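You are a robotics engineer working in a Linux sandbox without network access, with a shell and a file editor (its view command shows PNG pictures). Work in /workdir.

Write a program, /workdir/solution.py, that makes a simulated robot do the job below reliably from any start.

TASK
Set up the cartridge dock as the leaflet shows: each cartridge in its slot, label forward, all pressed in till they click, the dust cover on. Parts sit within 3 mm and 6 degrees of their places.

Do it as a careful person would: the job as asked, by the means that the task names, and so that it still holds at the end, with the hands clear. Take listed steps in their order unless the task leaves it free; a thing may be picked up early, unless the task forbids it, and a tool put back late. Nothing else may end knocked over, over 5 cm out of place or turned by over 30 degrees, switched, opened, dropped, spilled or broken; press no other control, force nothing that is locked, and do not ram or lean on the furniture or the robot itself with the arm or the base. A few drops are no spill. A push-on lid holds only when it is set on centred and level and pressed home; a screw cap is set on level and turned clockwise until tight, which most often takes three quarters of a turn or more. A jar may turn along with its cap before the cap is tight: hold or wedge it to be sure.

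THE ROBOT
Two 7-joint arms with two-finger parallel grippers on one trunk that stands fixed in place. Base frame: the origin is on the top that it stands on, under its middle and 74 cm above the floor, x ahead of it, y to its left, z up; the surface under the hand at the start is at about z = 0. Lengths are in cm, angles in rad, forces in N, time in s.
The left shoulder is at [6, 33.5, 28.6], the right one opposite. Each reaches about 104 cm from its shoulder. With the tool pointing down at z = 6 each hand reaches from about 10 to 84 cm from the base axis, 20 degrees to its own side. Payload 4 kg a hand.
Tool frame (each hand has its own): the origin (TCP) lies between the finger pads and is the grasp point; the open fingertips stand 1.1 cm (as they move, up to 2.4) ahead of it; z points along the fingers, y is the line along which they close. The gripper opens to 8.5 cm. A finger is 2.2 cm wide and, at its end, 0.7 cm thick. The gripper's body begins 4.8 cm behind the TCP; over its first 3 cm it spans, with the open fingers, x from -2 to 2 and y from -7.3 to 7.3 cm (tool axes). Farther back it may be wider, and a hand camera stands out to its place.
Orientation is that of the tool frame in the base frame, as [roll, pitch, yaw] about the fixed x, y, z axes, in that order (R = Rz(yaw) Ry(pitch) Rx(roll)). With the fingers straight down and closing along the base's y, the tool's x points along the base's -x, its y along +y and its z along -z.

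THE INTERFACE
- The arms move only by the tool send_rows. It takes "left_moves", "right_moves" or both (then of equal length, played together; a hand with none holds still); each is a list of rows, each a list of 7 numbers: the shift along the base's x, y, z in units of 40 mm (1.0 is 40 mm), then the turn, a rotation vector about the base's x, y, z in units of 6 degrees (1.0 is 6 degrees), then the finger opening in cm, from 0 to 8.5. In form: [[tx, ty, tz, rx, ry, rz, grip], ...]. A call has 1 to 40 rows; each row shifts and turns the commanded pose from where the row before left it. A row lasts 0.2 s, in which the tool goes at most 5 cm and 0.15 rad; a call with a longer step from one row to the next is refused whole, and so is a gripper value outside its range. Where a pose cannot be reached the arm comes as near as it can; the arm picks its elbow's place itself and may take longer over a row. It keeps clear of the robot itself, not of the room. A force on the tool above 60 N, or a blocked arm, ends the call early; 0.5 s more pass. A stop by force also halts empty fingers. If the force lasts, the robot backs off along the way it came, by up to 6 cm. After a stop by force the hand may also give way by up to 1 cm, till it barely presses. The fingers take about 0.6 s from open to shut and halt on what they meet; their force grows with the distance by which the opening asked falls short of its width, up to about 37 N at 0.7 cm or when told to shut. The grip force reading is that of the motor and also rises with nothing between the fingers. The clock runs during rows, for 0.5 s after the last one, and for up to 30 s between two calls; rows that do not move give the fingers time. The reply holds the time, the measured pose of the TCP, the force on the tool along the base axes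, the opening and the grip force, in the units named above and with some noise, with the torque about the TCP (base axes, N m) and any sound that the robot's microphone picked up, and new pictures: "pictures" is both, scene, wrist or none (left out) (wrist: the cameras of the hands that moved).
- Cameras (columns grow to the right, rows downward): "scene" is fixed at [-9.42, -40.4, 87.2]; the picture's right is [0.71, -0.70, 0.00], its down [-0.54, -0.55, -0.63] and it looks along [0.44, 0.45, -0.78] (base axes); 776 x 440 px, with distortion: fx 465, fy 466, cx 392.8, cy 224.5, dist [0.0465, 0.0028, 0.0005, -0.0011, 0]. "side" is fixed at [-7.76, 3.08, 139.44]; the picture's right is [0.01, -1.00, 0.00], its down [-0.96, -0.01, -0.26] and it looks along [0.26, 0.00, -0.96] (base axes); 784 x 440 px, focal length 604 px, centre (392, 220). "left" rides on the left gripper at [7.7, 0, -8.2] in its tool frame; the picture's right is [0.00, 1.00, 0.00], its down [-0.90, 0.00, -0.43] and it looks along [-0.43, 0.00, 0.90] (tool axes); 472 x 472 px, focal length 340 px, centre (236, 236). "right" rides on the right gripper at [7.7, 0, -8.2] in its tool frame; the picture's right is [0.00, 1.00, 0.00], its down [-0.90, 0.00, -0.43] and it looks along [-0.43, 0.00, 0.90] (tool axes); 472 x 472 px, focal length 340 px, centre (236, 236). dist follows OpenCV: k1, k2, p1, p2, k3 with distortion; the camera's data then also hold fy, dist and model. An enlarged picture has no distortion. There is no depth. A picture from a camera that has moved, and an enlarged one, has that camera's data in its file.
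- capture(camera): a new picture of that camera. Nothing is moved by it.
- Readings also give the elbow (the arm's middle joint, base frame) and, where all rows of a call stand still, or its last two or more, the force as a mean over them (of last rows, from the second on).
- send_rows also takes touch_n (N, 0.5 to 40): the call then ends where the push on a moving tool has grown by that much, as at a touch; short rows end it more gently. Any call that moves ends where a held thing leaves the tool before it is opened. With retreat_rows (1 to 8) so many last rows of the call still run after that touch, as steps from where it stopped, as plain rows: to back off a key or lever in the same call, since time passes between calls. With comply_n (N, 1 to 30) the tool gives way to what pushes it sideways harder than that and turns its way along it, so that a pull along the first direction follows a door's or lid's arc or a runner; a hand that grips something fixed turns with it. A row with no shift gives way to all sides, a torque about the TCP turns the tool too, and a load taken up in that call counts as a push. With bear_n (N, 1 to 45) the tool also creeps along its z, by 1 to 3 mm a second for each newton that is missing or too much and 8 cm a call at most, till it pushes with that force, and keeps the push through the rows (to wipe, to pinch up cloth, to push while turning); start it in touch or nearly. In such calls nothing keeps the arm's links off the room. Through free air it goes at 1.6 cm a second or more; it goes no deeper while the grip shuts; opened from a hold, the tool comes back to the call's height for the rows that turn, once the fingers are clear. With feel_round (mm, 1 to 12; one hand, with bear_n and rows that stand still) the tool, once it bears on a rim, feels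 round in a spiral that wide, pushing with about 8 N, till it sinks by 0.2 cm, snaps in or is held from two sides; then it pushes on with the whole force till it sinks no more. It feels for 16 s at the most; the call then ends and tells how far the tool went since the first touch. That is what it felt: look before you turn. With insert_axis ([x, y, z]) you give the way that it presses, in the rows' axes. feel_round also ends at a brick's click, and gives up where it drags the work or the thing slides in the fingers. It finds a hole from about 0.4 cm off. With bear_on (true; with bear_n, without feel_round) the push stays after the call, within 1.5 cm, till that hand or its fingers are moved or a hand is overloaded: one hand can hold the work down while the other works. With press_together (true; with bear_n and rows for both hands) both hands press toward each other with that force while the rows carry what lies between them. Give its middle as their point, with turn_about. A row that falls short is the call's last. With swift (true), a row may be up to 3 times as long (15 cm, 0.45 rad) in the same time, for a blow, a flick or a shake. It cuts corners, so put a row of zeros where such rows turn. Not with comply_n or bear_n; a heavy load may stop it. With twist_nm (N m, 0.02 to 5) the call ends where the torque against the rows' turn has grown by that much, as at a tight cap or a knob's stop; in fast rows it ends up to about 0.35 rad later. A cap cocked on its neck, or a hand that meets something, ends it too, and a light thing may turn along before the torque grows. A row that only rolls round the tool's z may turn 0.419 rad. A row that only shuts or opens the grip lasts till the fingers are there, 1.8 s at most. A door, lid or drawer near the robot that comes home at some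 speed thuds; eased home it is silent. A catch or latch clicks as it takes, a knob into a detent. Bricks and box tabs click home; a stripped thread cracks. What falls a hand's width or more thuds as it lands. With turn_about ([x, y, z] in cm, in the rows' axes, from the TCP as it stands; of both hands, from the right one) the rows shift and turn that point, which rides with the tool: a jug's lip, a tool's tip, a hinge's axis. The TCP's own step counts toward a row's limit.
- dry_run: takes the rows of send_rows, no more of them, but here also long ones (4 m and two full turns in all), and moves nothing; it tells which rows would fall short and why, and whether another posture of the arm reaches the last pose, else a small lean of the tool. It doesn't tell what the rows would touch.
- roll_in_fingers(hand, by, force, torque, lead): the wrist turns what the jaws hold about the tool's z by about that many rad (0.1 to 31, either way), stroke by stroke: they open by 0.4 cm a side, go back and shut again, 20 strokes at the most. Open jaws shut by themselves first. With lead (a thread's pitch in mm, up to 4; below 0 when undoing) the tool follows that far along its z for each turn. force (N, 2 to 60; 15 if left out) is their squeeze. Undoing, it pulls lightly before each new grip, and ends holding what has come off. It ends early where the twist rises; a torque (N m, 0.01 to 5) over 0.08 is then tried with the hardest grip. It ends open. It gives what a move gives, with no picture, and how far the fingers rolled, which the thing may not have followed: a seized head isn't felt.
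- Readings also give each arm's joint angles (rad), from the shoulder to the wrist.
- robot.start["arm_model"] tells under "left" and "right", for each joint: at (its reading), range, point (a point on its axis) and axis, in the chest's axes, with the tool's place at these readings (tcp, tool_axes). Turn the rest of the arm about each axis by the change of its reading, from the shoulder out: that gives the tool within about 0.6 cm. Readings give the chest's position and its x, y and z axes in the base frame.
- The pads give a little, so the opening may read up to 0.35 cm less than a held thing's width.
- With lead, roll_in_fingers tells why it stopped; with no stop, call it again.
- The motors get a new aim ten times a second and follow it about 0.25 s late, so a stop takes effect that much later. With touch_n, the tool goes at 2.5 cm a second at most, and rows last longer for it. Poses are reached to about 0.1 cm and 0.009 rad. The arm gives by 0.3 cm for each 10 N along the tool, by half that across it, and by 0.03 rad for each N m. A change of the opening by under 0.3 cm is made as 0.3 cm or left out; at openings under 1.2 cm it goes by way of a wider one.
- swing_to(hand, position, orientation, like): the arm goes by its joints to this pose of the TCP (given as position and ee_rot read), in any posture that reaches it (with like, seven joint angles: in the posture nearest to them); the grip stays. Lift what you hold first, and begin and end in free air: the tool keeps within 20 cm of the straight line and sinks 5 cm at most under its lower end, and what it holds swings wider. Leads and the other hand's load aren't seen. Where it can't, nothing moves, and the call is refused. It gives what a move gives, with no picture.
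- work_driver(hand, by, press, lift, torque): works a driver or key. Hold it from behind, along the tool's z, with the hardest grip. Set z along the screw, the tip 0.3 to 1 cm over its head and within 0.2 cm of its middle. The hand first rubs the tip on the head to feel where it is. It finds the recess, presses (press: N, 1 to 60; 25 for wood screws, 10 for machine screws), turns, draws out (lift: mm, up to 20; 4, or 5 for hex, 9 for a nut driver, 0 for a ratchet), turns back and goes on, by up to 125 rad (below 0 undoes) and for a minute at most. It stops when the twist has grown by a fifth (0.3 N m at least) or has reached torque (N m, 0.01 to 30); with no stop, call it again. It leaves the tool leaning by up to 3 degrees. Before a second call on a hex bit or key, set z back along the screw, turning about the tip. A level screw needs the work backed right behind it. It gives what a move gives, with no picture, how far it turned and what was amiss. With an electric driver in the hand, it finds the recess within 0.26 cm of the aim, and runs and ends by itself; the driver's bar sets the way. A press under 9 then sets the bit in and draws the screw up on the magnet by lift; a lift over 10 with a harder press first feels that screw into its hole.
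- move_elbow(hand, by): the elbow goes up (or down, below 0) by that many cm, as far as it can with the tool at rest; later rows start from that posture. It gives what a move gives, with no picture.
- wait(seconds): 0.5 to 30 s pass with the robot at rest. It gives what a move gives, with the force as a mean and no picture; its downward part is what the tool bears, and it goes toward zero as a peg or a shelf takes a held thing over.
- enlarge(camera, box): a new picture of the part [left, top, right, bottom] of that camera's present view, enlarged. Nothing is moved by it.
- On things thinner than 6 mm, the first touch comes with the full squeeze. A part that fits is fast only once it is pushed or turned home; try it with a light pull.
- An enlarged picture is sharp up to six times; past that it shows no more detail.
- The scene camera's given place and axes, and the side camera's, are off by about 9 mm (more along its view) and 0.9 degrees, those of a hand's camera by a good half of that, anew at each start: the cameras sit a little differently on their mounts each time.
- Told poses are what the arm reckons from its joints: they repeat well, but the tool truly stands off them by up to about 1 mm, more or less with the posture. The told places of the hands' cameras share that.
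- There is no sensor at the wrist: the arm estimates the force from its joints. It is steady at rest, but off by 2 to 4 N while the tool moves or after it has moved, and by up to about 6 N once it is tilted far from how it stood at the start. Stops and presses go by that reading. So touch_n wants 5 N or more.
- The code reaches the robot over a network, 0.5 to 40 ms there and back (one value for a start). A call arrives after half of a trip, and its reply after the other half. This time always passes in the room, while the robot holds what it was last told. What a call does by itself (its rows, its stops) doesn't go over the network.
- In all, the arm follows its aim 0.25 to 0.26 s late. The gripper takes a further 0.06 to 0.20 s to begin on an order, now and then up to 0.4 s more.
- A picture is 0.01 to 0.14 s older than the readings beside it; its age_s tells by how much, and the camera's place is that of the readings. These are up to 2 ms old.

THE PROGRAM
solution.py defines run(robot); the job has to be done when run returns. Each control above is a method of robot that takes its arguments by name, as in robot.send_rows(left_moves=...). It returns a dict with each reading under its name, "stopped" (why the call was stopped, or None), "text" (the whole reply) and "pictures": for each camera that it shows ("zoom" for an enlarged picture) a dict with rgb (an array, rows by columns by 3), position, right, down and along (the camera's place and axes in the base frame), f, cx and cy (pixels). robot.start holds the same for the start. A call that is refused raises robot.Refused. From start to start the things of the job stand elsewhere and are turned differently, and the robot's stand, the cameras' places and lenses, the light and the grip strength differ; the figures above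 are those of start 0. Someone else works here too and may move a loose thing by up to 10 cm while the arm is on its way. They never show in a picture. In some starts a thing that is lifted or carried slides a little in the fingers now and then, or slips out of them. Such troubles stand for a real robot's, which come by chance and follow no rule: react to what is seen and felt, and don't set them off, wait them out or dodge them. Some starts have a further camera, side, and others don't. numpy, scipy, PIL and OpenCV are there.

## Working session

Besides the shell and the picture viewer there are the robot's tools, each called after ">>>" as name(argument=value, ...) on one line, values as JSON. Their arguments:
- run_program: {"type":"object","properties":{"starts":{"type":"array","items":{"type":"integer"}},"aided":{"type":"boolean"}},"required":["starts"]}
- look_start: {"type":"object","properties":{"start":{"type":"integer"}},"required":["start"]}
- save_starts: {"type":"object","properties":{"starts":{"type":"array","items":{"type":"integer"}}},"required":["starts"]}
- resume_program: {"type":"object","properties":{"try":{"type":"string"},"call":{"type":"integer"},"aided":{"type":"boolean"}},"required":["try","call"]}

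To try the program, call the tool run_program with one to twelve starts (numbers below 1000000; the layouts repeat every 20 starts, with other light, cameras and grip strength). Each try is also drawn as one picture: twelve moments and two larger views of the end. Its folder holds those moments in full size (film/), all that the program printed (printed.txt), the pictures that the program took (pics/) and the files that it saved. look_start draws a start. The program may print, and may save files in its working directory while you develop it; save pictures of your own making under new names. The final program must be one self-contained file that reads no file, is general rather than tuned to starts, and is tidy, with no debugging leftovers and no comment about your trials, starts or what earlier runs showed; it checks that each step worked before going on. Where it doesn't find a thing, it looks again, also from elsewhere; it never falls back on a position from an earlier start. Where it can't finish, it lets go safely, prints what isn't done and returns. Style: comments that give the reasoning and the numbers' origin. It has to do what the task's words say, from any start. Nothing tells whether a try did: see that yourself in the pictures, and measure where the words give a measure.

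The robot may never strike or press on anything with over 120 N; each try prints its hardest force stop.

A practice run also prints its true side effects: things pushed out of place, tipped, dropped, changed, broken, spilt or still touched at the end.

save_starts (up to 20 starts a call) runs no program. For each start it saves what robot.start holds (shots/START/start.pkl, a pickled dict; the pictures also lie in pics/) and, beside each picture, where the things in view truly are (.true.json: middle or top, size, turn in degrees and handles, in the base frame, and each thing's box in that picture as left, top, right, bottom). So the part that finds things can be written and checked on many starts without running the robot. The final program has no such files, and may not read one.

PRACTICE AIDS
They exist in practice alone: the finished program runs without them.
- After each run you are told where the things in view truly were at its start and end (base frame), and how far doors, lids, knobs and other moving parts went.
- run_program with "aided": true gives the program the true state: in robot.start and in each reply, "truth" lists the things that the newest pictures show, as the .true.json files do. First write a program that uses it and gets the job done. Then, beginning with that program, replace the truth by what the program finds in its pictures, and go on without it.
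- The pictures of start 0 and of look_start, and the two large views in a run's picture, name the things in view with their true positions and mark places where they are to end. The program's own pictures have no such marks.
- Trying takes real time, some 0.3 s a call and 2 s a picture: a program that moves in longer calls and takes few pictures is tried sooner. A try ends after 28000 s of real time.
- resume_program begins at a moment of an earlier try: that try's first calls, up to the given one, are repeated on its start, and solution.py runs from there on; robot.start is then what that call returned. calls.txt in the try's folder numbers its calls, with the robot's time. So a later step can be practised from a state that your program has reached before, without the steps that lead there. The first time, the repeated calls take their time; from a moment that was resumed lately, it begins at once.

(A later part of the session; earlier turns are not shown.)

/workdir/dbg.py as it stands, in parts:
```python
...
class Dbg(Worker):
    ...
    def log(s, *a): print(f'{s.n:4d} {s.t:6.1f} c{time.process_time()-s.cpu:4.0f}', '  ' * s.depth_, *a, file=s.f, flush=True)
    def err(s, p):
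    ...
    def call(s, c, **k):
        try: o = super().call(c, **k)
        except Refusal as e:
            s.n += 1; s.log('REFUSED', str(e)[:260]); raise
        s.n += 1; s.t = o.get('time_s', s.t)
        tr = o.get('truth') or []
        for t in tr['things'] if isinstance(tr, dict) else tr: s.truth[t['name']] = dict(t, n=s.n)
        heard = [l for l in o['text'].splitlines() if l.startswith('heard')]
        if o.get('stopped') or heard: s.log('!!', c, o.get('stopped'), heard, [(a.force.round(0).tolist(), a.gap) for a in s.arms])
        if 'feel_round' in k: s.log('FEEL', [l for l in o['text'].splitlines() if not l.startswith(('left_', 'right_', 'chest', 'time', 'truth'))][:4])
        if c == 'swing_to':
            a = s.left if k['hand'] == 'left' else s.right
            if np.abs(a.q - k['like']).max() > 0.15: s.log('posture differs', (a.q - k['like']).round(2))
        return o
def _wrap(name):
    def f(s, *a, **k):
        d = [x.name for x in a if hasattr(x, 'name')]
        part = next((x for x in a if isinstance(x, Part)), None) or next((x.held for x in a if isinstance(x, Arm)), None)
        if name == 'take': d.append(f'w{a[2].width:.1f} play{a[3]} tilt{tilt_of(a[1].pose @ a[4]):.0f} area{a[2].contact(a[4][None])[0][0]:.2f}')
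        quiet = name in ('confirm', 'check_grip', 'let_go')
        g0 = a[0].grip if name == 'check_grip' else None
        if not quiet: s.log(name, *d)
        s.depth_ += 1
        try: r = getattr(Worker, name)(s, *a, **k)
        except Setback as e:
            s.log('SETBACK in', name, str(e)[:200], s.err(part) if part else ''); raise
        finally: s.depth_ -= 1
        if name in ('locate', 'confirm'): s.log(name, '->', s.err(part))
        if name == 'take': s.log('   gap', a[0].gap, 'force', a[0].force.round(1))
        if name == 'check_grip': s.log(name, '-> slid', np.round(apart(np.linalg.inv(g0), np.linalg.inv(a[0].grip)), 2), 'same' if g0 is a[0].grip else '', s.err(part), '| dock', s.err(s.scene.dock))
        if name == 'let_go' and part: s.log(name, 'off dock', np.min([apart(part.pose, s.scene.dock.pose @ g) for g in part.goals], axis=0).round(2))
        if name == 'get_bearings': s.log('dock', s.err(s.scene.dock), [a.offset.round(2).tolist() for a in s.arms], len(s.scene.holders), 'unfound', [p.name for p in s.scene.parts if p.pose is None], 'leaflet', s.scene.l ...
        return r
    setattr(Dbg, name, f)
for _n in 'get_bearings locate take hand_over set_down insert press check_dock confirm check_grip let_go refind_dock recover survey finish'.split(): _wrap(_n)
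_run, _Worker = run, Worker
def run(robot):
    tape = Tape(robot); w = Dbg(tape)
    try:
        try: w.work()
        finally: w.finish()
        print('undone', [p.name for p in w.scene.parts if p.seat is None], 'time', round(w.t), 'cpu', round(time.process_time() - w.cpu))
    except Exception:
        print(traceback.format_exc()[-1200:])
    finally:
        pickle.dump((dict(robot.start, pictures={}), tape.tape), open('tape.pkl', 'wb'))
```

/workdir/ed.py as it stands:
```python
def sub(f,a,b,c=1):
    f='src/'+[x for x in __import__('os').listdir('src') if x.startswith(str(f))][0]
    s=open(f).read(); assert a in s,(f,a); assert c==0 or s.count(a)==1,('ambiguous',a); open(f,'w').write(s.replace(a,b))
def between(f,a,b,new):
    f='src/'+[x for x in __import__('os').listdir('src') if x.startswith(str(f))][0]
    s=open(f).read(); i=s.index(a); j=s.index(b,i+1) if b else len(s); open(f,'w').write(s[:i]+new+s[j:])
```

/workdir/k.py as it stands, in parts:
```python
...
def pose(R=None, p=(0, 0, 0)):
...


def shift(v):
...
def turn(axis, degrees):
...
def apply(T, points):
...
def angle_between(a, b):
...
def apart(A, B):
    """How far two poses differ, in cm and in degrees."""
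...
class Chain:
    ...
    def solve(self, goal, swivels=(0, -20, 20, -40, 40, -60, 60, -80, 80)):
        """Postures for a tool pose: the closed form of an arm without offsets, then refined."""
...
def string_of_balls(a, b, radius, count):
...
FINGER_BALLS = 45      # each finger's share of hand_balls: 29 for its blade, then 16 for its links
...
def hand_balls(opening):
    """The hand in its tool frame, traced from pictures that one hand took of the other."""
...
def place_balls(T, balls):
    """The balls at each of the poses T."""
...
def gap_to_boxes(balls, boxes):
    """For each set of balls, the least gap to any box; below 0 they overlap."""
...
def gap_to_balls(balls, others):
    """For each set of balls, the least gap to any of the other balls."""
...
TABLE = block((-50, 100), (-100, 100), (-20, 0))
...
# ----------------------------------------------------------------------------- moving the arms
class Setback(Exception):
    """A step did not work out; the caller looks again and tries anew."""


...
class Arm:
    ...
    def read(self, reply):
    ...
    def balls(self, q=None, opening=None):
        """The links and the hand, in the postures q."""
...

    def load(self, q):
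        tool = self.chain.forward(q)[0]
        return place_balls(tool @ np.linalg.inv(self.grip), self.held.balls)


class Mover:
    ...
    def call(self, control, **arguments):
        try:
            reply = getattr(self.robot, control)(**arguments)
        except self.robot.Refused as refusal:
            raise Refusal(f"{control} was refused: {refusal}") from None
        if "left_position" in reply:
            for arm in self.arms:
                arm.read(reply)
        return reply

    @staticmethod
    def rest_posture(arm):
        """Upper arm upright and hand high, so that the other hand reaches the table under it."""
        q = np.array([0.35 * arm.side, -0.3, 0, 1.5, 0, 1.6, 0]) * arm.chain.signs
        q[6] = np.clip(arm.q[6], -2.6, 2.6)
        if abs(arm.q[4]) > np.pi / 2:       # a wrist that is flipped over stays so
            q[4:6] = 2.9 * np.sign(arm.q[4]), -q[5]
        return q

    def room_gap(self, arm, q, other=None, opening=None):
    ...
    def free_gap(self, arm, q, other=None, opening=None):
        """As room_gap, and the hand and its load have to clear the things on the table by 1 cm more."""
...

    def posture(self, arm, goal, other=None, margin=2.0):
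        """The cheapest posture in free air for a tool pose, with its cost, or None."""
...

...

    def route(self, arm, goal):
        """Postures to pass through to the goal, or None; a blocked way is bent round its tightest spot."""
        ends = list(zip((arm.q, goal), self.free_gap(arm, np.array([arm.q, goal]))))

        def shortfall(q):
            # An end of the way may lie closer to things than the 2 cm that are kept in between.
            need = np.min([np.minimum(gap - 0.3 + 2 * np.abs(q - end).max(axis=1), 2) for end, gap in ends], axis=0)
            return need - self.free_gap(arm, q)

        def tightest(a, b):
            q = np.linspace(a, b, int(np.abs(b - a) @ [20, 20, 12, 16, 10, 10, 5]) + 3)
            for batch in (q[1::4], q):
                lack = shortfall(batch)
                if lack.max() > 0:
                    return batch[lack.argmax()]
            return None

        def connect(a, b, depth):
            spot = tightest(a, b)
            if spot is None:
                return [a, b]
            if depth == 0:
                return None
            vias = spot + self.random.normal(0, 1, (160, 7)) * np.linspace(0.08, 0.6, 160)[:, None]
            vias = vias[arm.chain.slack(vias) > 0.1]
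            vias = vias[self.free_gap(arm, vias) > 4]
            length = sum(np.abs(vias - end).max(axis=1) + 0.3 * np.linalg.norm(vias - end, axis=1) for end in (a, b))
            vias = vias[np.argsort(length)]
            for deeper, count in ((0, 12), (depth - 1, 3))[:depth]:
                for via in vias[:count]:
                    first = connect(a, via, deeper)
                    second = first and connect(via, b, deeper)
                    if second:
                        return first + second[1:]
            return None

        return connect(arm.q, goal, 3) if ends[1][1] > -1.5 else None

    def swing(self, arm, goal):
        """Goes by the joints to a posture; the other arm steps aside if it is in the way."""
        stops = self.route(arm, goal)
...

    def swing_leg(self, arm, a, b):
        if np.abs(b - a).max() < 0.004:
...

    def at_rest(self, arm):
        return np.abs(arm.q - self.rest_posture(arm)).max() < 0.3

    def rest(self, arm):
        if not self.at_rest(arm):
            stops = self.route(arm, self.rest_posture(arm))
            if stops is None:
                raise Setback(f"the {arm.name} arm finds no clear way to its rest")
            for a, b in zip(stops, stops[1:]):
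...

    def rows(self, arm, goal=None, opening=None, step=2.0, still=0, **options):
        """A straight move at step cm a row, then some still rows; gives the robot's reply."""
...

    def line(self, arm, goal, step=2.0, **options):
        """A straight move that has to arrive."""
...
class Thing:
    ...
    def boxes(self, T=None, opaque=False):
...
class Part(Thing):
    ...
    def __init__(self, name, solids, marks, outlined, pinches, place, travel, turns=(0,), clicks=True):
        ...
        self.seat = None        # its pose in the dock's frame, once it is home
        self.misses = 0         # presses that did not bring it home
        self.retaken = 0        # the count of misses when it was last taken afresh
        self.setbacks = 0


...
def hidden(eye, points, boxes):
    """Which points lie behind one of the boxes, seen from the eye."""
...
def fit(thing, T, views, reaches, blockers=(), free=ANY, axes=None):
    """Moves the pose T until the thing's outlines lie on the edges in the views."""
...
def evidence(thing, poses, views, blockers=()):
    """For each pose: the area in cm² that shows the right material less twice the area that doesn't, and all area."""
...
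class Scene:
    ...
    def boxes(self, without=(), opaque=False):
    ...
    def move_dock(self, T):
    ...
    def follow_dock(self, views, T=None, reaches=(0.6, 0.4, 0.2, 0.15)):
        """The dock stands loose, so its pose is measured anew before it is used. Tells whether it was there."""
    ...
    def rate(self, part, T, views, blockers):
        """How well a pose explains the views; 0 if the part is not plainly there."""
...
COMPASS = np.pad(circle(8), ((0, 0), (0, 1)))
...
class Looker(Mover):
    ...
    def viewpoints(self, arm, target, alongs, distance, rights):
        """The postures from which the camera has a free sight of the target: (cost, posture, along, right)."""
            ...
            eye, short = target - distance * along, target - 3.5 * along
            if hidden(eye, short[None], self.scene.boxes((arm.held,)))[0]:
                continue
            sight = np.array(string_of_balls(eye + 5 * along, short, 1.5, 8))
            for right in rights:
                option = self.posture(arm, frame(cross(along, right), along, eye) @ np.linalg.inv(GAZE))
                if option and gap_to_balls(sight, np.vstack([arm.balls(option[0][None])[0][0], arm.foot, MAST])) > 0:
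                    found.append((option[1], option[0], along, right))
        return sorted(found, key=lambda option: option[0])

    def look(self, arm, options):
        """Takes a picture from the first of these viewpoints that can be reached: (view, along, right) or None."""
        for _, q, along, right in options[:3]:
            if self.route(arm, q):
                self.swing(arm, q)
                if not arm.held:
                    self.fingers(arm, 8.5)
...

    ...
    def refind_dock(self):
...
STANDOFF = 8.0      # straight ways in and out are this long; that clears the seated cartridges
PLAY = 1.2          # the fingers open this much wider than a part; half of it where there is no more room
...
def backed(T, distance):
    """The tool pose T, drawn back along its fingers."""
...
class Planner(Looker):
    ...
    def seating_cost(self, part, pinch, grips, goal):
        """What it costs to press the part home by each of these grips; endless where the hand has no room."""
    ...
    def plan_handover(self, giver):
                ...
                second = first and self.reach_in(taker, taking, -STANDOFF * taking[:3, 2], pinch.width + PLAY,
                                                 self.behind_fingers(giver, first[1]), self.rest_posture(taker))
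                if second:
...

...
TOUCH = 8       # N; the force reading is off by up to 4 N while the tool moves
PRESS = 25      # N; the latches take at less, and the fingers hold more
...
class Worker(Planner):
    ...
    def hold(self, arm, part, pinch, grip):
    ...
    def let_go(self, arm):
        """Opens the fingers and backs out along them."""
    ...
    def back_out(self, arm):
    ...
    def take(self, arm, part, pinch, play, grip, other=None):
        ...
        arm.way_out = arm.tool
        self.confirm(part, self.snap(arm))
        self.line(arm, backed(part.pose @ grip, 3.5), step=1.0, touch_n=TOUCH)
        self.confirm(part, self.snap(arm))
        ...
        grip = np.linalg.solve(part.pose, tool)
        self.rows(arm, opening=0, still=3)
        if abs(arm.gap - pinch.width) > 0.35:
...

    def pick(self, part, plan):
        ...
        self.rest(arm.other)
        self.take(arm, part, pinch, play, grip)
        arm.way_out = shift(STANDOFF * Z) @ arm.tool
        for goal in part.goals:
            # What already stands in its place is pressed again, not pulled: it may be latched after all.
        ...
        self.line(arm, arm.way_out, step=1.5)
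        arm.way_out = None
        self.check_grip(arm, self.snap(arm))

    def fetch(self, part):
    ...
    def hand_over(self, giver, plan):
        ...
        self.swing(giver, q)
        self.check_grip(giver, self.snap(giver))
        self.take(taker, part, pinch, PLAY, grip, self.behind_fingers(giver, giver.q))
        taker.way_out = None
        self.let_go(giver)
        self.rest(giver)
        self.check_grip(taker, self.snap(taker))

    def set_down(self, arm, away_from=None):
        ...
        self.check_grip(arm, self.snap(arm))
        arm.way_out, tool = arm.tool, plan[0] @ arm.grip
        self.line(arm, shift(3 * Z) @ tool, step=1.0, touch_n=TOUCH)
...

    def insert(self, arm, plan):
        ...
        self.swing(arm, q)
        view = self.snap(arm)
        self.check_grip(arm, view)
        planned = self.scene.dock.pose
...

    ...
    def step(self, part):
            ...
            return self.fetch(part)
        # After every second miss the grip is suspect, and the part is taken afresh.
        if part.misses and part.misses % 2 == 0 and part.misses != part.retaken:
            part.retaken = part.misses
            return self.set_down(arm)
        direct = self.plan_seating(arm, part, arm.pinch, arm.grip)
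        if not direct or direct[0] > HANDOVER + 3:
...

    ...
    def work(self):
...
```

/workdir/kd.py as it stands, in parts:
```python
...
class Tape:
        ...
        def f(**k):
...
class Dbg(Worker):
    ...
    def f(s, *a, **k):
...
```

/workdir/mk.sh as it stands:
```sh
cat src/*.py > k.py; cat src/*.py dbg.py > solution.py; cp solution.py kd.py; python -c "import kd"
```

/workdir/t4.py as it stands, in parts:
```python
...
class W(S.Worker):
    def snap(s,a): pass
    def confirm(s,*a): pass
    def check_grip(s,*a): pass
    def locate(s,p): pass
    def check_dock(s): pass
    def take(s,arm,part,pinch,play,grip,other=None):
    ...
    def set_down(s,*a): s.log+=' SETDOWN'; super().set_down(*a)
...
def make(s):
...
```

View /workdir/tmp/m.png

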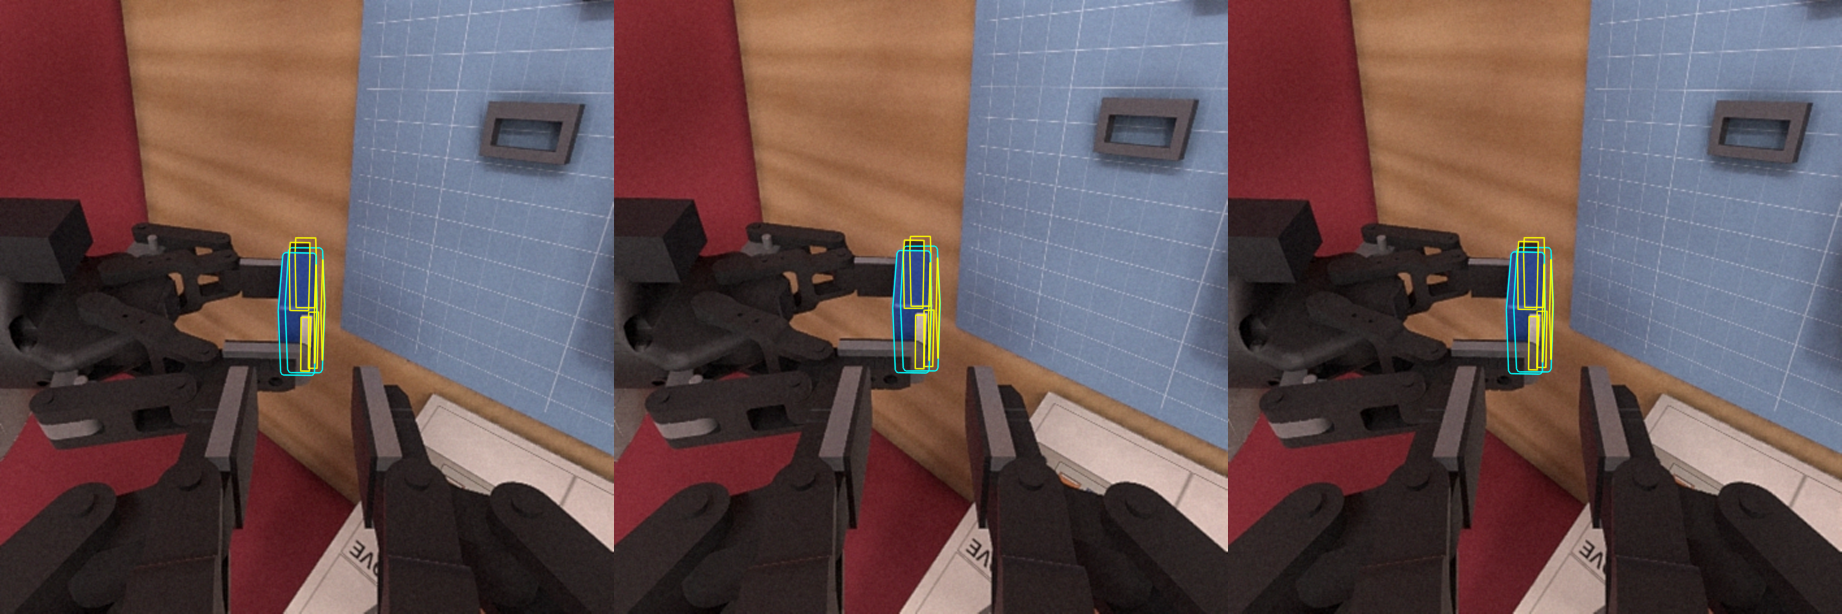

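```bash
cd /workdir && python - <<'E'
from ed import *
between(70,'    def check_grip(',None,'''    def measure_grip(self, arm, view):
        """Measures how a part sits in a hand, from the other hand's picture. Tells whether it showed plainly.

        The pads centre it and square it, but leave it free to slide and to turn between them.
        """
        part, axes = arm.held, arm.tool[:3, :3]
        blockers = self.scene.blockers(part, part.pose)
        slides = np.array([arm.tool @ shift((x, 0, z)) @ turn(Y, angle) for x in np.arange(-1.2, 1.3, 0.3)
                           for z in np.arange(-1.2, 2.2, 0.3) for angle in range(-40, 41, 8)]) @ np.linalg.inv(arm.grip)
        guesses = part.pose, slides[evidence(part, slides, [view], blockers)[0].argmax()]
        poses = [fit(part, T, [view], (0.5, 0.3, 0.2, 0.15), blockers, (0, 2, 4), axes) for T in guesses]
        stayed, slid = (self.scene.rate(part, T, [view], blockers) for T in poses)
        if stayed or slid:
            part.pose = poses[1] if slid > 1.25 * stayed else poses[0]
            arm.grip = np.linalg.solve(part.pose, arm.tool)
        return bool(stayed or slid)

    def look_at_grip(self, arm):
        """The other hand looks at the held part from the side: the hand's own camera sees it too much edge-on."""
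        target = apply(arm.held.pose, arm.held.middle)
        # The finger's links hide the part from more than 40 degrees above.
        for yaws, leans, distance in (((-25, 25), (0.35, 0.6), 21), ((0, -45, 45), (0.35, 0.6, 0.9), 26)):
            alongs = [apply(turn(Z, yaw), side * arm.tool[:3, 1]) - lean * Z for side in (1, -1) for yaw in yaws for lean in leans]
            seen = self.look(arm.other, self.viewpoints(arm.other, target, alongs, distance, COMPASS))
            if seen and self.measure_grip(arm, seen[0]):
                break
        self.rest(arm.other)
''')
sub(70,'''            if hidden(eye, short[None], self.scene.boxes((arm.held,)))[0]:
                continue
            sight = np.array(string_of_balls(eye + 5 * along, short, 1.5, 8))
''','''            sight = np.array(string_of_balls(eye + 5 * along, short, 1.5, 8))
            if (hidden(eye, short[None], self.scene.boxes((arm.held, arm.other.held)))[0]
                    or gap_to_balls(sight, arm.other.behind_fingers(arm.other.q)) < 0):
                continue
''')
sub(80,'''    @staticmethod
    def behind_fingers(arm, q):
        """The arm without its fingers, for checks where second_grips has seen to those."""
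        links, hand = arm.balls(q[None])
        return np.vstack([arm.foot, links[0], hand[0, 2 * FINGER_BALLS:]])

''','')
sub(80,'self.behind_fingers(giver, first[1])','giver.behind_fingers(first[1])')
sub(40,'''    def load(self, q):''','''    def behind_fingers(self, q):
        """The arm without its fingers, for checks that have to come close to those."""
        links, hand = self.balls(q[None])
        return np.vstack([self.foot, links[0], hand[0, 2 * FINGER_BALLS:]])

    def load(self, q):''')
sub(40,'''            for arm in self.arms:
                arm.read(reply)
        return reply
''','''            for arm in self.arms:
                arm.read(reply)
        for arm in self.arms:
            # The pads give by up to 0.35 cm; fingers that are closer still have lost their hold.
            if arm.held and arm.gap < arm.pinch.width - 0.4:
                part, arm.held = arm.held, None
                part.arm, part.pose, part.hint = None, None, part.pose[:3, 3] * [1, 1, 0] + 2 * Z
                raise Setback(f"the {part.name} slipped out of the {arm.name} hand")
        return reply
''')
sub(45,'''        self.misses = 0         # presses that did not bring it home
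        self.retaken = 0        # the count of misses when it was last taken afresh
        self.setbacks = 0
''','''        self.misses = 0         # presses that did not bring it home
        self.setbacks = 0
        self.taken_at = 0       # the count of setbacks when it was last picked up
''')
between(90,'        self.confirm(part, self.snap(arm))\n        self.line(arm, backed(part.pose @ grip, 3.5)','        self.rows(arm, opening=0','''        for distance in (3.5, 3):
            view = self.snap(arm)
            if part.arm is None:
                self.confirm(part, view)
            elif not self.measure_grip(part.arm, view):
                raise Setback(f"the {part.name} does not show plainly in the {part.arm.name} hand")
            # The table's height is known better than the part's, so the fingertips are kept off it.
            fingers = place_balls(part.pose @ grip, hand_balls(round(pinch.width, 1)))
            lift = shift(max(0.2 - gap_to_boxes(fingers, [TABLE, *self.scene.board.boxes()]), 0) * Z)
            tool = lift @ part.pose @ grip
            self.line(arm, backed(tool, distance), step=1.0, touch_n=TOUCH)
        self.line(arm, tool, step=0.5, touch_n=TOUCH)
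        grip = np.linalg.solve(part.pose, tool)
''')
sub(90,'''        self.take(arm, part, pinch, play, grip)
        arm.way_out''','''        self.take(arm, part, pinch, play, grip)
        part.taken_at = part.setbacks
        arm.way_out''')
sub(90,'''        arm.way_out = None
        self.check_grip(arm, self.snap(arm))
''','''        arm.way_out = None
''')
sub(90,'''        self.check_grip(giver, self.snap(giver))
        self.take(taker, part, pinch, PLAY, grip, self.behind_fingers(giver, giver.q))''','''        self.take(taker, part, pinch, PLAY, grip, giver.behind_fingers(giver.q))''')
sub(90,'''        self.rest(giver)
        self.check_grip(taker, self.snap(taker))
''','''        self.rest(giver)
''')
sub(90,'''        self.check_grip(arm, self.snap(arm))
        arm.way_out, tool''','''        arm.way_out, tool''')
between(90,'        view = self.snap(arm)\n        self.check_grip(arm, view)','    def check_dock','''        self.look_at_grip(arm)
        if not self.scene.follow_dock([self.snap(arm)]):
            planned = self.scene.dock.pose
            self.refind_dock()
            if apart(planned, self.scene.dock.pose)[0] > 0.5:
                return
            self.rest(arm.other)
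            self.swing(arm, q)
        if not np.isfinite(self.seating_cost(part, arm.pinch, arm.grip[None], goal)[0]):
            return
        tool = self.scene.dock.pose @ goal @ arm.grip
        arm.way_out = shift(STANDOFF * Z) @ tool
        self.line(arm, arm.way_out)
        self.line(arm, shift((part.travel + 1.5) * Z) @ tool, step=1.0, touch_n=TOUCH)
        self.line(arm, shift((part.travel + 0.4) * Z) @ tool, step=0.4, touch_n=TOUCH)
        self.press(arm, goal)

    def press(self, arm, goal):
        """Feels for the opening, presses the part home, and lets go only if it went home."""
        part = arm.held
        reply = self.rows(arm, still=2, bear_n=PRESS, feel_round=min(4 + 2 * part.misses, 8), insert_axis=[0, 0, -1])
        clicked = any(line.startswith("heard") and ("snap" in line or "click" in line) for line in reply["text"].splitlines())
        proud = (part.pose - self.scene.dock.pose @ goal)[2, 3]
        if not (clicked or (proud < 0.2 and (part.misses or not part.clicks))):
            part.misses += 1
            raise Setback(f"the {part.name} did not go home: {proud:.1f} cm proud")
        part.seat = goal
        self.let_go(arm)
        self.scene.move_dock(self.scene.dock.pose)

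''')
sub(90,'''        # After every second miss the grip is suspect, and the part is taken afresh.
        if part.misses and part.misses % 2 == 0 and part.misses != part.retaken:
            part.retaken = part.misses
            return self.set_down(arm)
''','''        # After two setbacks the grip is suspect, and the part is taken afresh.
        if part.setbacks >= part.taken_at + 2:
            return self.set_down(arm)
''')
sub(90,'''        for arm in self.arms:
            if arm.held and arm.gap < arm.pinch.width - 0.4:
                part = arm.held
                part.hint, part.pose, part.arm, arm.held = part.pose[:3, 3] * [1, 1, 0] + 2 * Z, None, None, None
            self.back_out(arm)
''','''        for arm in self.arms:
            self.back_out(arm)
''')
s=open('dbg.py').read()
s=s.replace("'check_grip'","'measure_grip'").replace('confirm check_grip let_go','confirm measure_grip look_at_grip let_go')
s=s.replace("if name == 'measure_grip' else None","if name == 'measure_grip' else None; e0 = s.err(part) if g0 is not None else ''")
s=s.replace("s.err(part), '| dock', s.err(s.scene.dock))","e0, '=>', s.err(part).split('err')[-1])")
s=s.replace("quiet = name in ('confirm', ","quiet = name in ('look_at_grip', 'confirm', ")
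s=s.replace("s.log('!!', c, o.get('stopped'), heard,","s.log('!!', c, str(o.get('stopped'))[:90], heard,")
s=s.replace("if not l.startswith(('left_', 'right_', 'chest', 'time', 'truth'))][:4])","if 'first touch' in l])")
s=s.replace("s.log('REFUSED', str(e)[:260])","s.log('REFUSED', str(e)[:160])")
s=s.replace("        try: w.work()","        try:\n            with contextlib.redirect_stdout(w.f): w.work()")
s=s.replace("'time', round(w.t),","'setbacks', [p.setbacks for p in w.scene.parts], 'time', round(w.t),")
open('dbg.py','w').write(s)
s=open('t4.py').read()
s=s.replace("    def check_grip(s,*a): pass\n","""    def measure_grip(s,arm,v):
        if arm.held.pose[2,2]>.99:
            eye=S.apply(arm.other.tool@S.GAZE,[0,0,0]); d=eye-arm.held.pose[:3,3]; s.log+=f' v({np.linalg.norm(d):.0f},e{90-S.angle_between(d,S.Z):.0f},a{S.angle_between(d*[1,1,0],arm.tool[:3,1]):.0f})'
        return True
""")
open('t4.py','w').write(s)
E
sh mk.sh; for s in 0 1 2 3 10 19; do echo $s; done | OMP_NUM_THREADS=1 xargs -P2 -n1 python t4.py 2>&1 | cut -c1-900
```

```text
0 515 cpu 18  |pur r:w4.2 t11 a0.5 l:w1.6 t58 a1.0 v(21,e29,a25) ins t0 |yel l:w4.2 t2 a0.3 narrow r:w1.6 t52 a1.0 v(26,e41,a135) ins t0 |gre r:w4.2 t4 a0.5 l:w1.6 t52 a1.0 v(21,e29,a25) ins t0 |red l:w4.2 t3 a0.5 r:w1.6 t52 a1.0 v(26,e41,a135) ins t0 |blu r:w4.2 t2 a0.8 l:w1.6 t52 a1.0 v(21,e29,a155) ins t0 |ora l:w4.2 t17 a0.5 r:w1.6 t47 a1.0 v(26,e30,a135) ins t0 |lin r:w0.9 t1 a0.9 v(21,e17,a25) ins t0 |kno l:w2.8 t1 a0.9 v(26,e31,a45) ins t0 |dus l:w1.4 t1 a0.7 v(20,e25,a155) ins t0
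Setback: the right arm finds no clear way to its rest.
1 540 cpu 20  |pur l:w5.6 t2 a0.7 r:w4.2 t52 a0.8 v(21,e17,a25) ins t0 |yel l:w4.2 t1 a0.4 r:w1.6 t52 a1.0 v(21,e29,a25) ins t0 |gre r:w1.6 t0 a1.0 v(21,e29,a25) ins t0 |red r:w4.2 t14 a0.8 l:w1.6 t45 a1.0 v(26,e41,a45) ins t0 |blu l:w5.6 t1 a0.5 r:w1.6 t45 a0.8 v(21,e29,a155) ins t15 |ora l:w4.2 t2 a0.5 SETDOWN |ora r:w4.2 t0 a0.5 l:w1.6 t52 a1.0 v(26,e41,a45) ins t0 |lin l:w0.9 t0 a0.9 v(26,e41,a45) ins t0 |kno l:w2.8 t3 a0.6 v(21,e19,a25) ins t0 |dus l:w1.4 t2 a0.7 v(20,e13,a155) v(20,e13,a155) ins t0
Setback: the left arm finds no clear way to its rest.
2 543 cpu 20  |pur l:w4.2 t13 a0.5 r:w1.6 t58 a1.0 v(26,e41,a135) ins t0 |yel l:w4.2 t2 a0.8 r:w1.6 t52 a1.0 v(21,e17,a155) v(21,e17,a155) ins t0 |gre l:w4.2 t1 a0.7 r:w1.6 t47 a1.0 v(26,e30,a135) ins t0 |red r:w5.6 t1 a0.7 l:w4.2 t52 a0.8 v(21,e29,a155) ins t0 |blu r:w1.6 t1 a1.0 v(21,e17,a25) ins t0 |ora l:w4.2 t3 a0.5 r:w1.6 t45 a1.0 v(21,e29,a25) ins t0 |lin r:w0.9 t1 a0.9 v(21,e29,a25) ins t0 |kno l:w2.8 t2 a0.6 v(21,e31,a25) ins t30 |dus l:w1.4 t0 a0.7 v(20,e25,a155) ins t0
Setback: the right arm finds no clear way.
3 563 cpu 20  |pur r:w4.2 t21 a0.3 SETDOWN |pur r:w4.2 t0 a0.5 l:w1.6 t52 a1.0 v(21,e29,a25) ins t0 |yel l:w4.2 t1 a0.5 r:w1.6 t52 a1.0 v(21,e29,a25) ins t0 |gre r:w4.2 t2 a0.5 l:w1.6 t52 a1.0 v(21,e29,a25) ins t0 |red r:w4.2 t3 a0.7 l:w1.6 t58 a1.0 v(21,e29,a155) ins t0 |blu r:w4.2 t4 a0.4 l:w1.6 t52 a1.0 v(21,e29,a155) ins t0 |ora r:w4.2 t0 a0.6 l:w1.6 t52 a1.0 v(21,e29,a155) ins t0 |lin r:w0.9 t1 a0.9 v(21,e29,a155) ins t0 |kno l:w2.8 t2 a0.6 v(21,e19,a25) ins t0 |dus l:w1.4 t5 a0.7 v(20,e13,a155) ins t0
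Setback: the left arm finds no clear way.
Setback: the left arm finds no clear way to its rest.
Setback: the left arm finds no clear way to its rest.
Setback: the left arm finds no clear way.
Setback: the left arm finds no clear way.
19 615 cpu 26  |pur l:w4.2 t4 a0.5 r:w1.6 t52 a1.0 v(21,e29,a25) ins t0 |yel l:w4.2 t1 a0.8 r:w1.6 t45 a1.0 v(21,e17,a25) ins t0 |gre r:w4.2 t14 a0.5 l:w1.6 t37 a1.0 v(21,e29,a25) ins t0 |red r:w4.2 t2 a0.6 narrow l:w1.6 t45 a1.0 v(21,e29,a155) ins t0 |blu l:w4.2 t46 a0.3 r:w1.6 t68 a1.0 v(21,e29,a25) ins t0 |ora r:w1.6 t1 a1.0 v(21,e29,a25) SETDOWN |ora r:w1.6 t0 a1.0 SETDOWN |ora l:w1.6 t0 a1.0 v(21,e29,a155) ins t0 |lin r:w0.9 t1 a0.9 v(21,e29,a25) ins t0 |kno l:w2.8 t10 a0.6 v(21,e31,a25) ins t30 |dus l:w1.4 t5 a0.7 v(20,e25,a155) ins t0
10 581 cpu 29  |pur l:w4.2 t17 a0.5 r:w1.6 t47 a1.0 v(21,e29,a25) ins t0 |yel l:w5.6 t1 a0.6 r:w1.6 t52 a0.8 v(21,e29,a25) ins t15 |gre r:w4.2 t15 a0.5 l:w1.6 t37 a1.0 v(21,e29,a25) ins t0 |red l:w4.2 t14 a0.8 r:w1.6 t52 a1.0 v(26,e41,a135) ins t0 |blu l:w4.2 t53 a0.4 SETDOWN |blu r:w4.2 t15 a0.3 l:w1.6 t58 a1.0 v(21,e29,a155) ins t0 |ora l:w4.2 t1 a0.5 r:w1.6 t45 a1.0 v(21,e29,a25) ins t0 |lin r:w0.9 t1 a0.9 v(21,e17,a25) ins t0 |kno l:w2.8 t16 a0.6 v(21,e31,a25) ins t15 |dus l:w1.4 t0 a0.7 v(20,e13,a155) ins t0
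```

```bash
cd /workdir && cat > t6.py <<'E'
from t4 import *
import traceback
o=W.route
def route(s,arm,goal):
    r=o(s,arm,goal)
    if r is None:
        st=[f.name for f in traceback.extract_stack()[-5:-1]]
        ok=sum(o(s,arm,goal) is not None for _ in range(5))
        print('FAIL',arm.name,st,arm.q.round(1),goal.round(1),s.free_gap(arm,np.array([arm.q,goal])).round(1),arm.tool[:3,3].round(0),'other',arm.other.tool[:3,3].round(0),'retry ok',ok,flush=True)
    return r
W.route=route
for s in map(int,sys.argv[1:]):
    w=make(s); w.work()
E
for s in 1 2 3 19; do echo $s; done | OMP_NUM_THREADS=1 xargs -P2 -n1 python t6.py 2>&1 | cut -c1-300
```

```text
FAIL left ['step', 'insert', 'look_at_grip', 'rest'] [ 1.2  0.8 -0.5  1.8  1.   1.7  1.2] [-0.4 -0.3  0.   1.5  0.   1.6  1.2] [ 1.9 12.8] [32.  3. 22.] other [38. 10. 17.] retry ok 5
Setback: the left arm finds no clear way to its rest.
FAIL left ['step', 'insert', 'look_at_grip', 'look'] [-0.4 -0.3  0.   1.5  0.   1.6 -1.8] [ 2.3  1.6  1.3  1.6 -0.1  1.2 -2.4] [16.   2.3] [32. 42. 51.] other [38.  5. 17.] retry ok 0
FAIL right ['step', 'insert', 'look_at_grip', 'look'] [-0.4 -0.3 -0.   1.5 -0.   1.6  2.2] [ 1.6  1.  -0.4  1.5 -2.  -1.8  1.3] [14.1  5.1] [ 32. -42.  51.] other [34. 11. 17.] retry ok 4
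FAIL right ['step', 'insert', 'look_at_grip', 'look'] [-0.4 -0.3 -0.   1.5 -0.   1.6  2.2] [ 2.4  1.6  1.3  1.4 -0.1  1.3 -1.1] [14.1  2.9] [ 32. -42.  51.] other [34. 11. 17.] retry ok 0
FAIL left ['step', 'insert', 'look_at_grip', 'look'] [-0.4 -0.3  0.   1.5  0.   1.6 -2.6] [ 2.3  1.4  1.   1.7  0.1  1.2 -2.7] [15.5  2.1] [32. 42. 51.] other [34. 10. 16.] retry ok 0
FAIL left ['step', 'insert', 'look_at_grip', 'rest'] [ 1.6  0.8  0.   1.6 -2.3 -1.6 -1.8] [-0.4 -0.3  0.   1.5 -2.9 -1.6 -1.8] [ 1.9 14.7] [27. -3. 22.] other [34.  5. 17.] retry ok 4
Setback: the left arm finds no clear way to its rest.
FAIL left ['insert', 'look_at_grip', 'look', 'swing'] [-0.4 -0.3  0.   1.5 -2.9 -1.6 -1.8] [ 1.7  0.9  0.   1.5 -2.3 -1.6 -0.3] [14.7  2.4] [29. 49. 52.] other [34.  5. 17.] retry ok 5
FAIL right ['step', 'insert', 'look_at_grip', 'look'] [-0.4 -0.3 -0.   1.5 -0.   1.6  1.7] [ 2.5  1.5  1.4  1.7 -0.2  1.1 -1.4] [14.   3.8] [ 32. -42.  51.] other [34. -0. 17.] retry ok 0
FAIL right ['step', 'insert', 'look_at_grip', 'look'] [-0.4 -0.3 -0.   1.5 -0.   1.6  1.7] [ 2.4  1.5  1.4  1.6 -0.2  1.3 -1.8] [14.   3.5] [ 32. -42.  51.] other [34. -0. 17.] retry ok 1
FAIL right ['step', 'insert', 'look_at_grip', 'look'] [-0.4 -0.3 -0.   1.5 -0.   1.6  1. ] [ 2.1  0.6  0.6  2.2  0.9  1.  -0. ] [12.6  2. ] [ 32. -42.  51.] other [39. -6. 15.] retry ok 3
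Setback: the left arm finds no clear way.
FAIL right ['step', 'insert', 'look_at_grip', 'rest'] [ 1.   0.4 -0.9  2.4  1.6  1.3  0.7] [-0.4 -0.3 -0.   1.5  2.9 -1.6  0.7] [ 3.3 14. ] [28.  2. 25.] other [36.  5. 20.] retry ok 5
Setback: the right arm finds no clear way to its rest.
FAIL right ['attempt', 'step', 'insert', 'rest'] [ 1.   0.4 -0.9  2.4  1.6  1.3  0.7] [-0.4 -0.3 -0.   1.5  2.9 -1.6  0.7] [ 3.3 14. ] [28.  2. 25.] other [36.  5. 20.] retry ok 4
Setback: the right arm finds no clear way to its rest.
FAIL right ['step', 'set_down', 'set_down', 'rest'] [ 1.   0.4 -0.9  2.4  1.6  1.3  0.7] [-0.4 -0.3 -0.   1.5  2.9 -1.6  0.7] [ 3.3 14. ] [28.  2. 25.] other [36.  5. 20.] retry ok 3
FAIL left ['step', 'insert', 'look_at_grip', 'look'] [-0.4 -0.3  0.   1.5  0.   1.6  1.6] [1.6 1.1 0.  1.7 0.9 1.6 2.8] [14.3  2.3] [32. 42. 51.] other [38. 10. 17.] retry ok 4
Setback: the right arm finds no clear way to its rest.
FAIL right ['step', 'set_down', 'set_down', 'rest'] [ 1.   0.4 -0.9  2.4  1.6  1.3  0.7] [-0.4 -0.3 -0.   1.5  2.9 -1.6  0.7] [ 3.3 14. ] [28.  2. 25.] other [36.  5. 20.] retry ok 4
FAIL left ['step', 'insert', 'look_at_grip', 'look'] [-0.4 -0.3  0.   1.5  0.   1.6  1.6] [ 1.7  0.9  0.   1.9 -2.2 -1.4  0.1] [14.3  2.4] [32. 42. 51.] other [38. 10. 17.] retry ok 2
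Setback: the right arm finds no clear way to its rest.
FAIL right ['insert', 'look_at_grip', 'look', 'swing'] [-0.4 -0.3 -0.   1.5  2.9 -1.6  0.7] [1.7 0.3 0.  2.4 1.6 1.  0.7] [14.   3.3] [ 34. -35.  52.] other [36.  5. 20.] retry ok 4
Setback: the right arm finds no clear way.
FAIL left ['step', 'insert', 'look_at_grip', 'look'] [-0.4 -0.3  0.   1.5 -2.9 -1.6 -2.6] [ 1.   0.7 -0.6  1.8 -2.2 -1.6 -1.6] [14.   2.1] [29. 49. 52.] other [38. 10. 17.] retry ok 5
```

```bash
cd /workdir && python - <<'E'
from ed import *
between(40,'    def route(self','    def swing_leg','''    def route(self, arm, goal):
        """Postures to pass through to the goal, or None. Two trees of free ways grow from the ends till they meet."""
        ends = list(zip((arm.q, goal), self.free_gap(arm, np.array([arm.q, goal]))))

        def advance(a, b):
            """The last free posture on the straight way from a to b; b itself if all of the way is free."""
            way = np.linspace(a, b, int(np.abs(b - a) @ LEVERS / 3) + 3)
            for first in range(1, len(way), 12):
                q = way[first:first + 12]
                # An end of the way may lie closer to things than the 2 cm that are kept in between.
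                need = np.min([np.minimum(gap - 0.3 + 2 * np.abs(q - end).max(axis=1), 2) for end, gap in ends], axis=0)
                blocked = self.free_gap(arm, q) < need
                if blocked.any():
                    return way[max(first + blocked.argmax() - 2, 0)]
            return b

        def grow(tree, target):
            """A tree is a list of ways from its root; the one that ends nearest to the target is carried on."""
            way = min(tree, key=lambda way: np.linalg.norm((way[-1] - target) * LEVERS))
            tree.append(way + [advance(way[-1], target)])
            return tree[-1]

        def shorten(way):
            last = next(i for i in range(len(way) - 1, 0, -1) if i == 1 or advance(way[0], way[i]) is way[i])
            return [way[0]] + (shorten(way[last:]) if last < len(way) - 1 else [way[-1]])

        if advance(arm.q, goal) is goal:
            return [arm.q, goal]
        trees, found = ([[arm.q]], [[goal]]), []
        for attempt in range(400 if ends[1][1] > -1.5 else 0):
            side = attempt % 2
            target = arm.q + self.random.uniform() * (goal - arm.q) + self.random.normal(0, min(0.2 + attempt / 150, 0.9), 7)
            first = grow(trees[side], np.clip(target, arm.chain.low + 0.1, arm.chain.high - 0.1))
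            second = grow(trees[1 - side], first[-1])
            if second[-1] is first[-1]:
                found.append(shorten((first + second[-2::-1])[::1 - 2 * side]))
            if len(found) > 4:
                break
        return min(found, key=lambda way: np.abs(np.diff(way, axis=0)).max(axis=1).sum() + 0.3 * len(way), default=None)

    def travel(self, arm, goal):
        """Goes by the joints to a posture, if there is a clear way. Tells whether there was."""
        stops = self.route(arm, goal)
        for a, b in itertools.pairwise(stops or ()):
            self.swing_leg(arm, a, b)
        return stops is not None

    def swing(self, arm, goal):
        if not self.travel(arm, goal):
            raise Setback(f"the {arm.name} arm finds no clear way")

''')
between(40,'    def at_rest(','    def rows(','''    def rest(self, arm):
        if np.abs(arm.q - self.rest_posture(arm)).max() > 0.3:
            self.swing(arm, self.rest_posture(arm))

''')
sub(40,'class Setback(Exception):','''LEVERS = np.array([60, 60, 36, 48, 30, 30, 15])     # about how far, in cm, a radian of each joint moves the hand


class Setback(Exception):''')
sub(70,'''            if self.route(arm, q):
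                self.swing(arm, q)
''','''            if self.travel(arm, q):
''')
between(70,'        # The finger\'s links hide','        self.rest(arm.other)','''        options = []
        # The finger's links hide the part from more than 40 degrees above. Near and square on is best.
        for side, yaw, lean, distance in itertools.product((1, -1), (-45, -20, 20, 45), (0.4, 0.7), (21, 27)):
            along = apply(turn(Z, yaw), side * arm.tool[:3, 1]) - lean * Z
            options += [(cost + distance / 8 + abs(yaw) / 50 + lean, *rest)
                        for cost, *rest in self.viewpoints(arm.other, target, [along], distance, COMPASS[::2])]
        options.sort(key=lambda option: option[0])
        for _ in range(2):
            seen = self.look(arm.other, options)
            if not seen or self.measure_grip(arm, seen[0]):
                break
            options = [option for option in options if angle_between(option[2], seen[1]) > 20]
''')
sub(40,'margin=2.0','margin=2.5')
E
sh mk.sh; sed -i 's/    w=make(s); w.work()/    w=make(s); t0=time.time(); w.work(); print(s,round(w.robot.t),round(time.time()-t0),[x for x in w.log.split() if x[:2]=="v("])/' t6.py; for s in 1 2 3 19; do echo $s; done | OMP_NUM_THREADS=1 xargs -P2 -n1 python t6.py 2>&1 | cut -c1-300
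```

```text
1 511 22 ['v(27,e20,a20)', 'v(21,e33,a20)', 'v(27,e34,a20)', 'v(27,e34,a20)', 'v(21,e20,a135)', 'v(27,e20,a135)', 'v(27,e34,a20)', 'v(27,e22,a45)', 'v(26,e30,a135)']
2 540 27 ['v(27,e34,a135)', 'v(27,e34,a135)', 'v(27,e34,a160)', 'v(27,e34,a160)', 'v(21,e33,a160)', 'v(21,e33,a135)', 'v(27,e20,a160)', 'v(21,e35,a20)', 'v(26,e30,a45)']
3 531 24 ['v(27,e34,a20)', 'v(21,e20,a45)', 'v(27,e34,a135)', 'v(27,e20,a135)', 'v(27,e20,a135)', 'v(27,e20,a135)', 'v(27,e34,a20)', 'v(27,e35,a20)', 'v(20,e29,a135)']
19 534 27 ['v(21,e33,a45)', 'v(27,e34,a20)', 'v(27,e20,a20)', 'v(21,e20,a45)', 'v(27,e20,a135)', 'v(27,e20,a20)', 'v(27,e34,a20)', 'v(21,e22,a45)', 'v(26,e30,a45)']
```

>>> run_program(starts=[20,21,22,23,24,25,29,30], aided=true)

```text
start 20: the program ran to its end; ended at 1522 s after 801 calls; force stops 0; side effects: none; picture: runs/014_start20/film.png
truly, at the start (base frame, cm): dust cover middle [39.8, 39.5, 4.3], turned -153.0 degrees; purple design cartridge middle [23.7, 35.4, 1.7], turned 174.0 degrees; yellow design cartridge middle [34.9, -14.0, 1.7], turned -32.0 degrees; green design cartridge middle [28.4, 23.4, 1.7], turned 159.0 degrees; red design cartridge middle [25.2, -20.5, 1.7], turned 2.0 degrees; blue design cartridge middle [12.3, 18.7, 0.8], turned 128.0 degrees; orange design cartridge middle [17.3, -1.6, 1.7], turned 158.0 degrees; link stick middle [22.0, 8.0, 3.2], turned -90.0 degrees; selector knob middle [20.1, -30.5, 0.9], turned -14.0 degrees; dock leaflet middle [60.1, 8.3, 13.3], turned -90.0 degrees; cartridge dock middle [36.0, 8.0, 3.2], turned -90.0 degrees; blue project board middle [32.5, 8.0, 1.0], turned -90.0 degrees
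truly, at the end (base frame, cm): dust cover middle [36.2, 9.8, 7.7], turned 90.0 degrees; purple design cartridge middle [38.6, 15.1, 5.7], turned -90.0 degrees; yellow design cartridge middle [38.6, 9.7, 5.7], turned -90.0 degrees; green design cartridge middle [38.6, 4.4, 5.7], turned -91.0 degrees; red design cartridge middle [34.0, 15.2, 5.7], turned -91.0 degrees; blue design cartridge middle [34.0, 9.8, 5.7], turned -90.0 degrees; orange design cartridge middle [34.0, 4.4, 5.7], turned -90.0 degrees; link stick middle [39.3, -2.0, 5.2], turned -90.0 degrees; selector knob middle [33.5, -2.0, 5.3], turned -16.0 degrees
undone [] setbacks [0, 2, 2, 0, 0, 1, 0, 0, 3] time 1522 cpu 137

start 21: the simulator could not run this start; take another

start 22: the program ran to its end; ended at 1797 s after 871 calls; force stops 0; side effects: none; picture: runs/014_start22/film.png
truly, at the start (base frame, cm): dust cover middle [41.0, 30.5, 4.3], turned -90.0 degrees; purple design cartridge middle [26.4, 34.8, 1.7], turned -95.0 degrees; yellow design cartridge middle [27.3, -17.5, 1.7], turned 111.0 degrees; green design cartridge middle [50.1, 35.1, 1.3], turned -88.0 degrees; red design cartridge middle [18.3, 14.5, 1.7], turned 180.0 degrees; blue design cartridge middle [23.5, 28.7, 3.7], turned 152.0 degrees; orange design cartridge middle [19.3, 5.0, 1.7], turned -93.0 degrees; link stick middle [22.0, 8.0, 3.2], turned -90.0 degrees; selector knob middle [19.2, -25.8, 1.5], turned -141.0 degrees; dock leaflet middle [59.5, 8.0, 13.3], turned -90.0 degrees; cartridge dock middle [36.0, 8.0, 3.2], turned -90.0 degrees; blue project board middle [32.5, 8.0, 1.0], turned -90.0 degrees
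truly, at the end (base frame, cm): dust cover middle [41.0, 30.5, 4.3], turned -90.0 degrees; purple design cartridge middle [38.3, 15.8, 5.7], turned -90.0 degrees; yellow design cartridge middle [38.2, 10.4, 5.7], turned -90.0 degrees; green design cartridge middle [38.2, 5.0, 5.7], turned -90.0 degrees; red design cartridge middle [33.7, 15.9, 5.7], turned -90.0 degrees; blue design cartridge middle [33.6, 10.5, 5.7], turned -90.0 degrees; orange design cartridge middle [33.6, 5.1, 5.7], turned -90.0 degrees; link stick middle [38.9, -1.4, 5.2], turned -90.0 degrees; selector knob middle [33.9, 45.9, 0.9], turned -26.0 degrees
undone ['knob', 'dust cover'] setbacks [0, 1, 1, 1, 0, 0, 1, 13, 0] time 1797 cpu 252

start 23: the simulator could not run this start; take another

start 24: the program ran to its end; ended at 1477 s after 748 calls; force stops 0; side effects: none; picture: runs/014_start24/film.png
truly, at the start (base frame, cm): dust cover middle [41.0, 20.5, 4.3], turned -90.0 degrees; purple design cartridge middle [23.3, 24.3, 1.7], turned 105.0 degrees; yellow design cartridge middle [34.5, -31.1, 1.7], turned -76.0 degrees; green design cartridge middle [30.2, 24.4, 1.7], turned 165.0 degrees; red design cartridge middle [18.0, -23.3, 1.7], turned 150.0 degrees; blue design cartridge middle [21.6, 19.1, 3.7], turned -172.0 degrees; orange design cartridge middle [18.5, -3.1, 1.7], turned -179.0 degrees; link stick middle [22.0, -2.0, 3.2], turned -90.0 degrees; selector knob middle [17.5, -33.3, 1.8], turned 83.0 degrees; dock leaflet middle [59.9, 2.5, 13.3], turned -89.0 degrees; cartridge dock middle [36.0, -2.0, 3.2], turned -90.0 degrees; blue project board middle [32.5, -2.0, 1.0], turned -90.0 degrees
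truly, at the end (base frame, cm): dust cover middle [35.9, 1.0, 7.7], turned -93.0 degrees; purple design cartridge middle [38.4, 6.2, 5.7], turned -93.0 degrees; yellow design cartridge middle [38.1, 0.8, 5.7], turned -93.0 degrees; green design cartridge middle [37.8, -4.6, 5.7], turned -93.0 degrees; red design cartridge middle [33.8, 6.4, 5.7], turned -93.0 degrees; blue design cartridge middle [33.5, 1.0, 5.7], turned -93.0 degrees; orange design cartridge middle [33.2, -4.4, 5.7], turned -93.0 degrees; link stick middle [38.2, -11.0, 5.2], turned -93.0 degrees; selector knob middle [32.4, -10.7, 5.3], turned 73.0 degrees
undone [] setbacks [1, 0, 1, 0, 0, 1, 0, 1, 2] time 1477 cpu 140

start 25: the simulator could not run this start; take another

start 29: the simulator could not run this start; take another

start 30: the simulator could not run this start; take another
```

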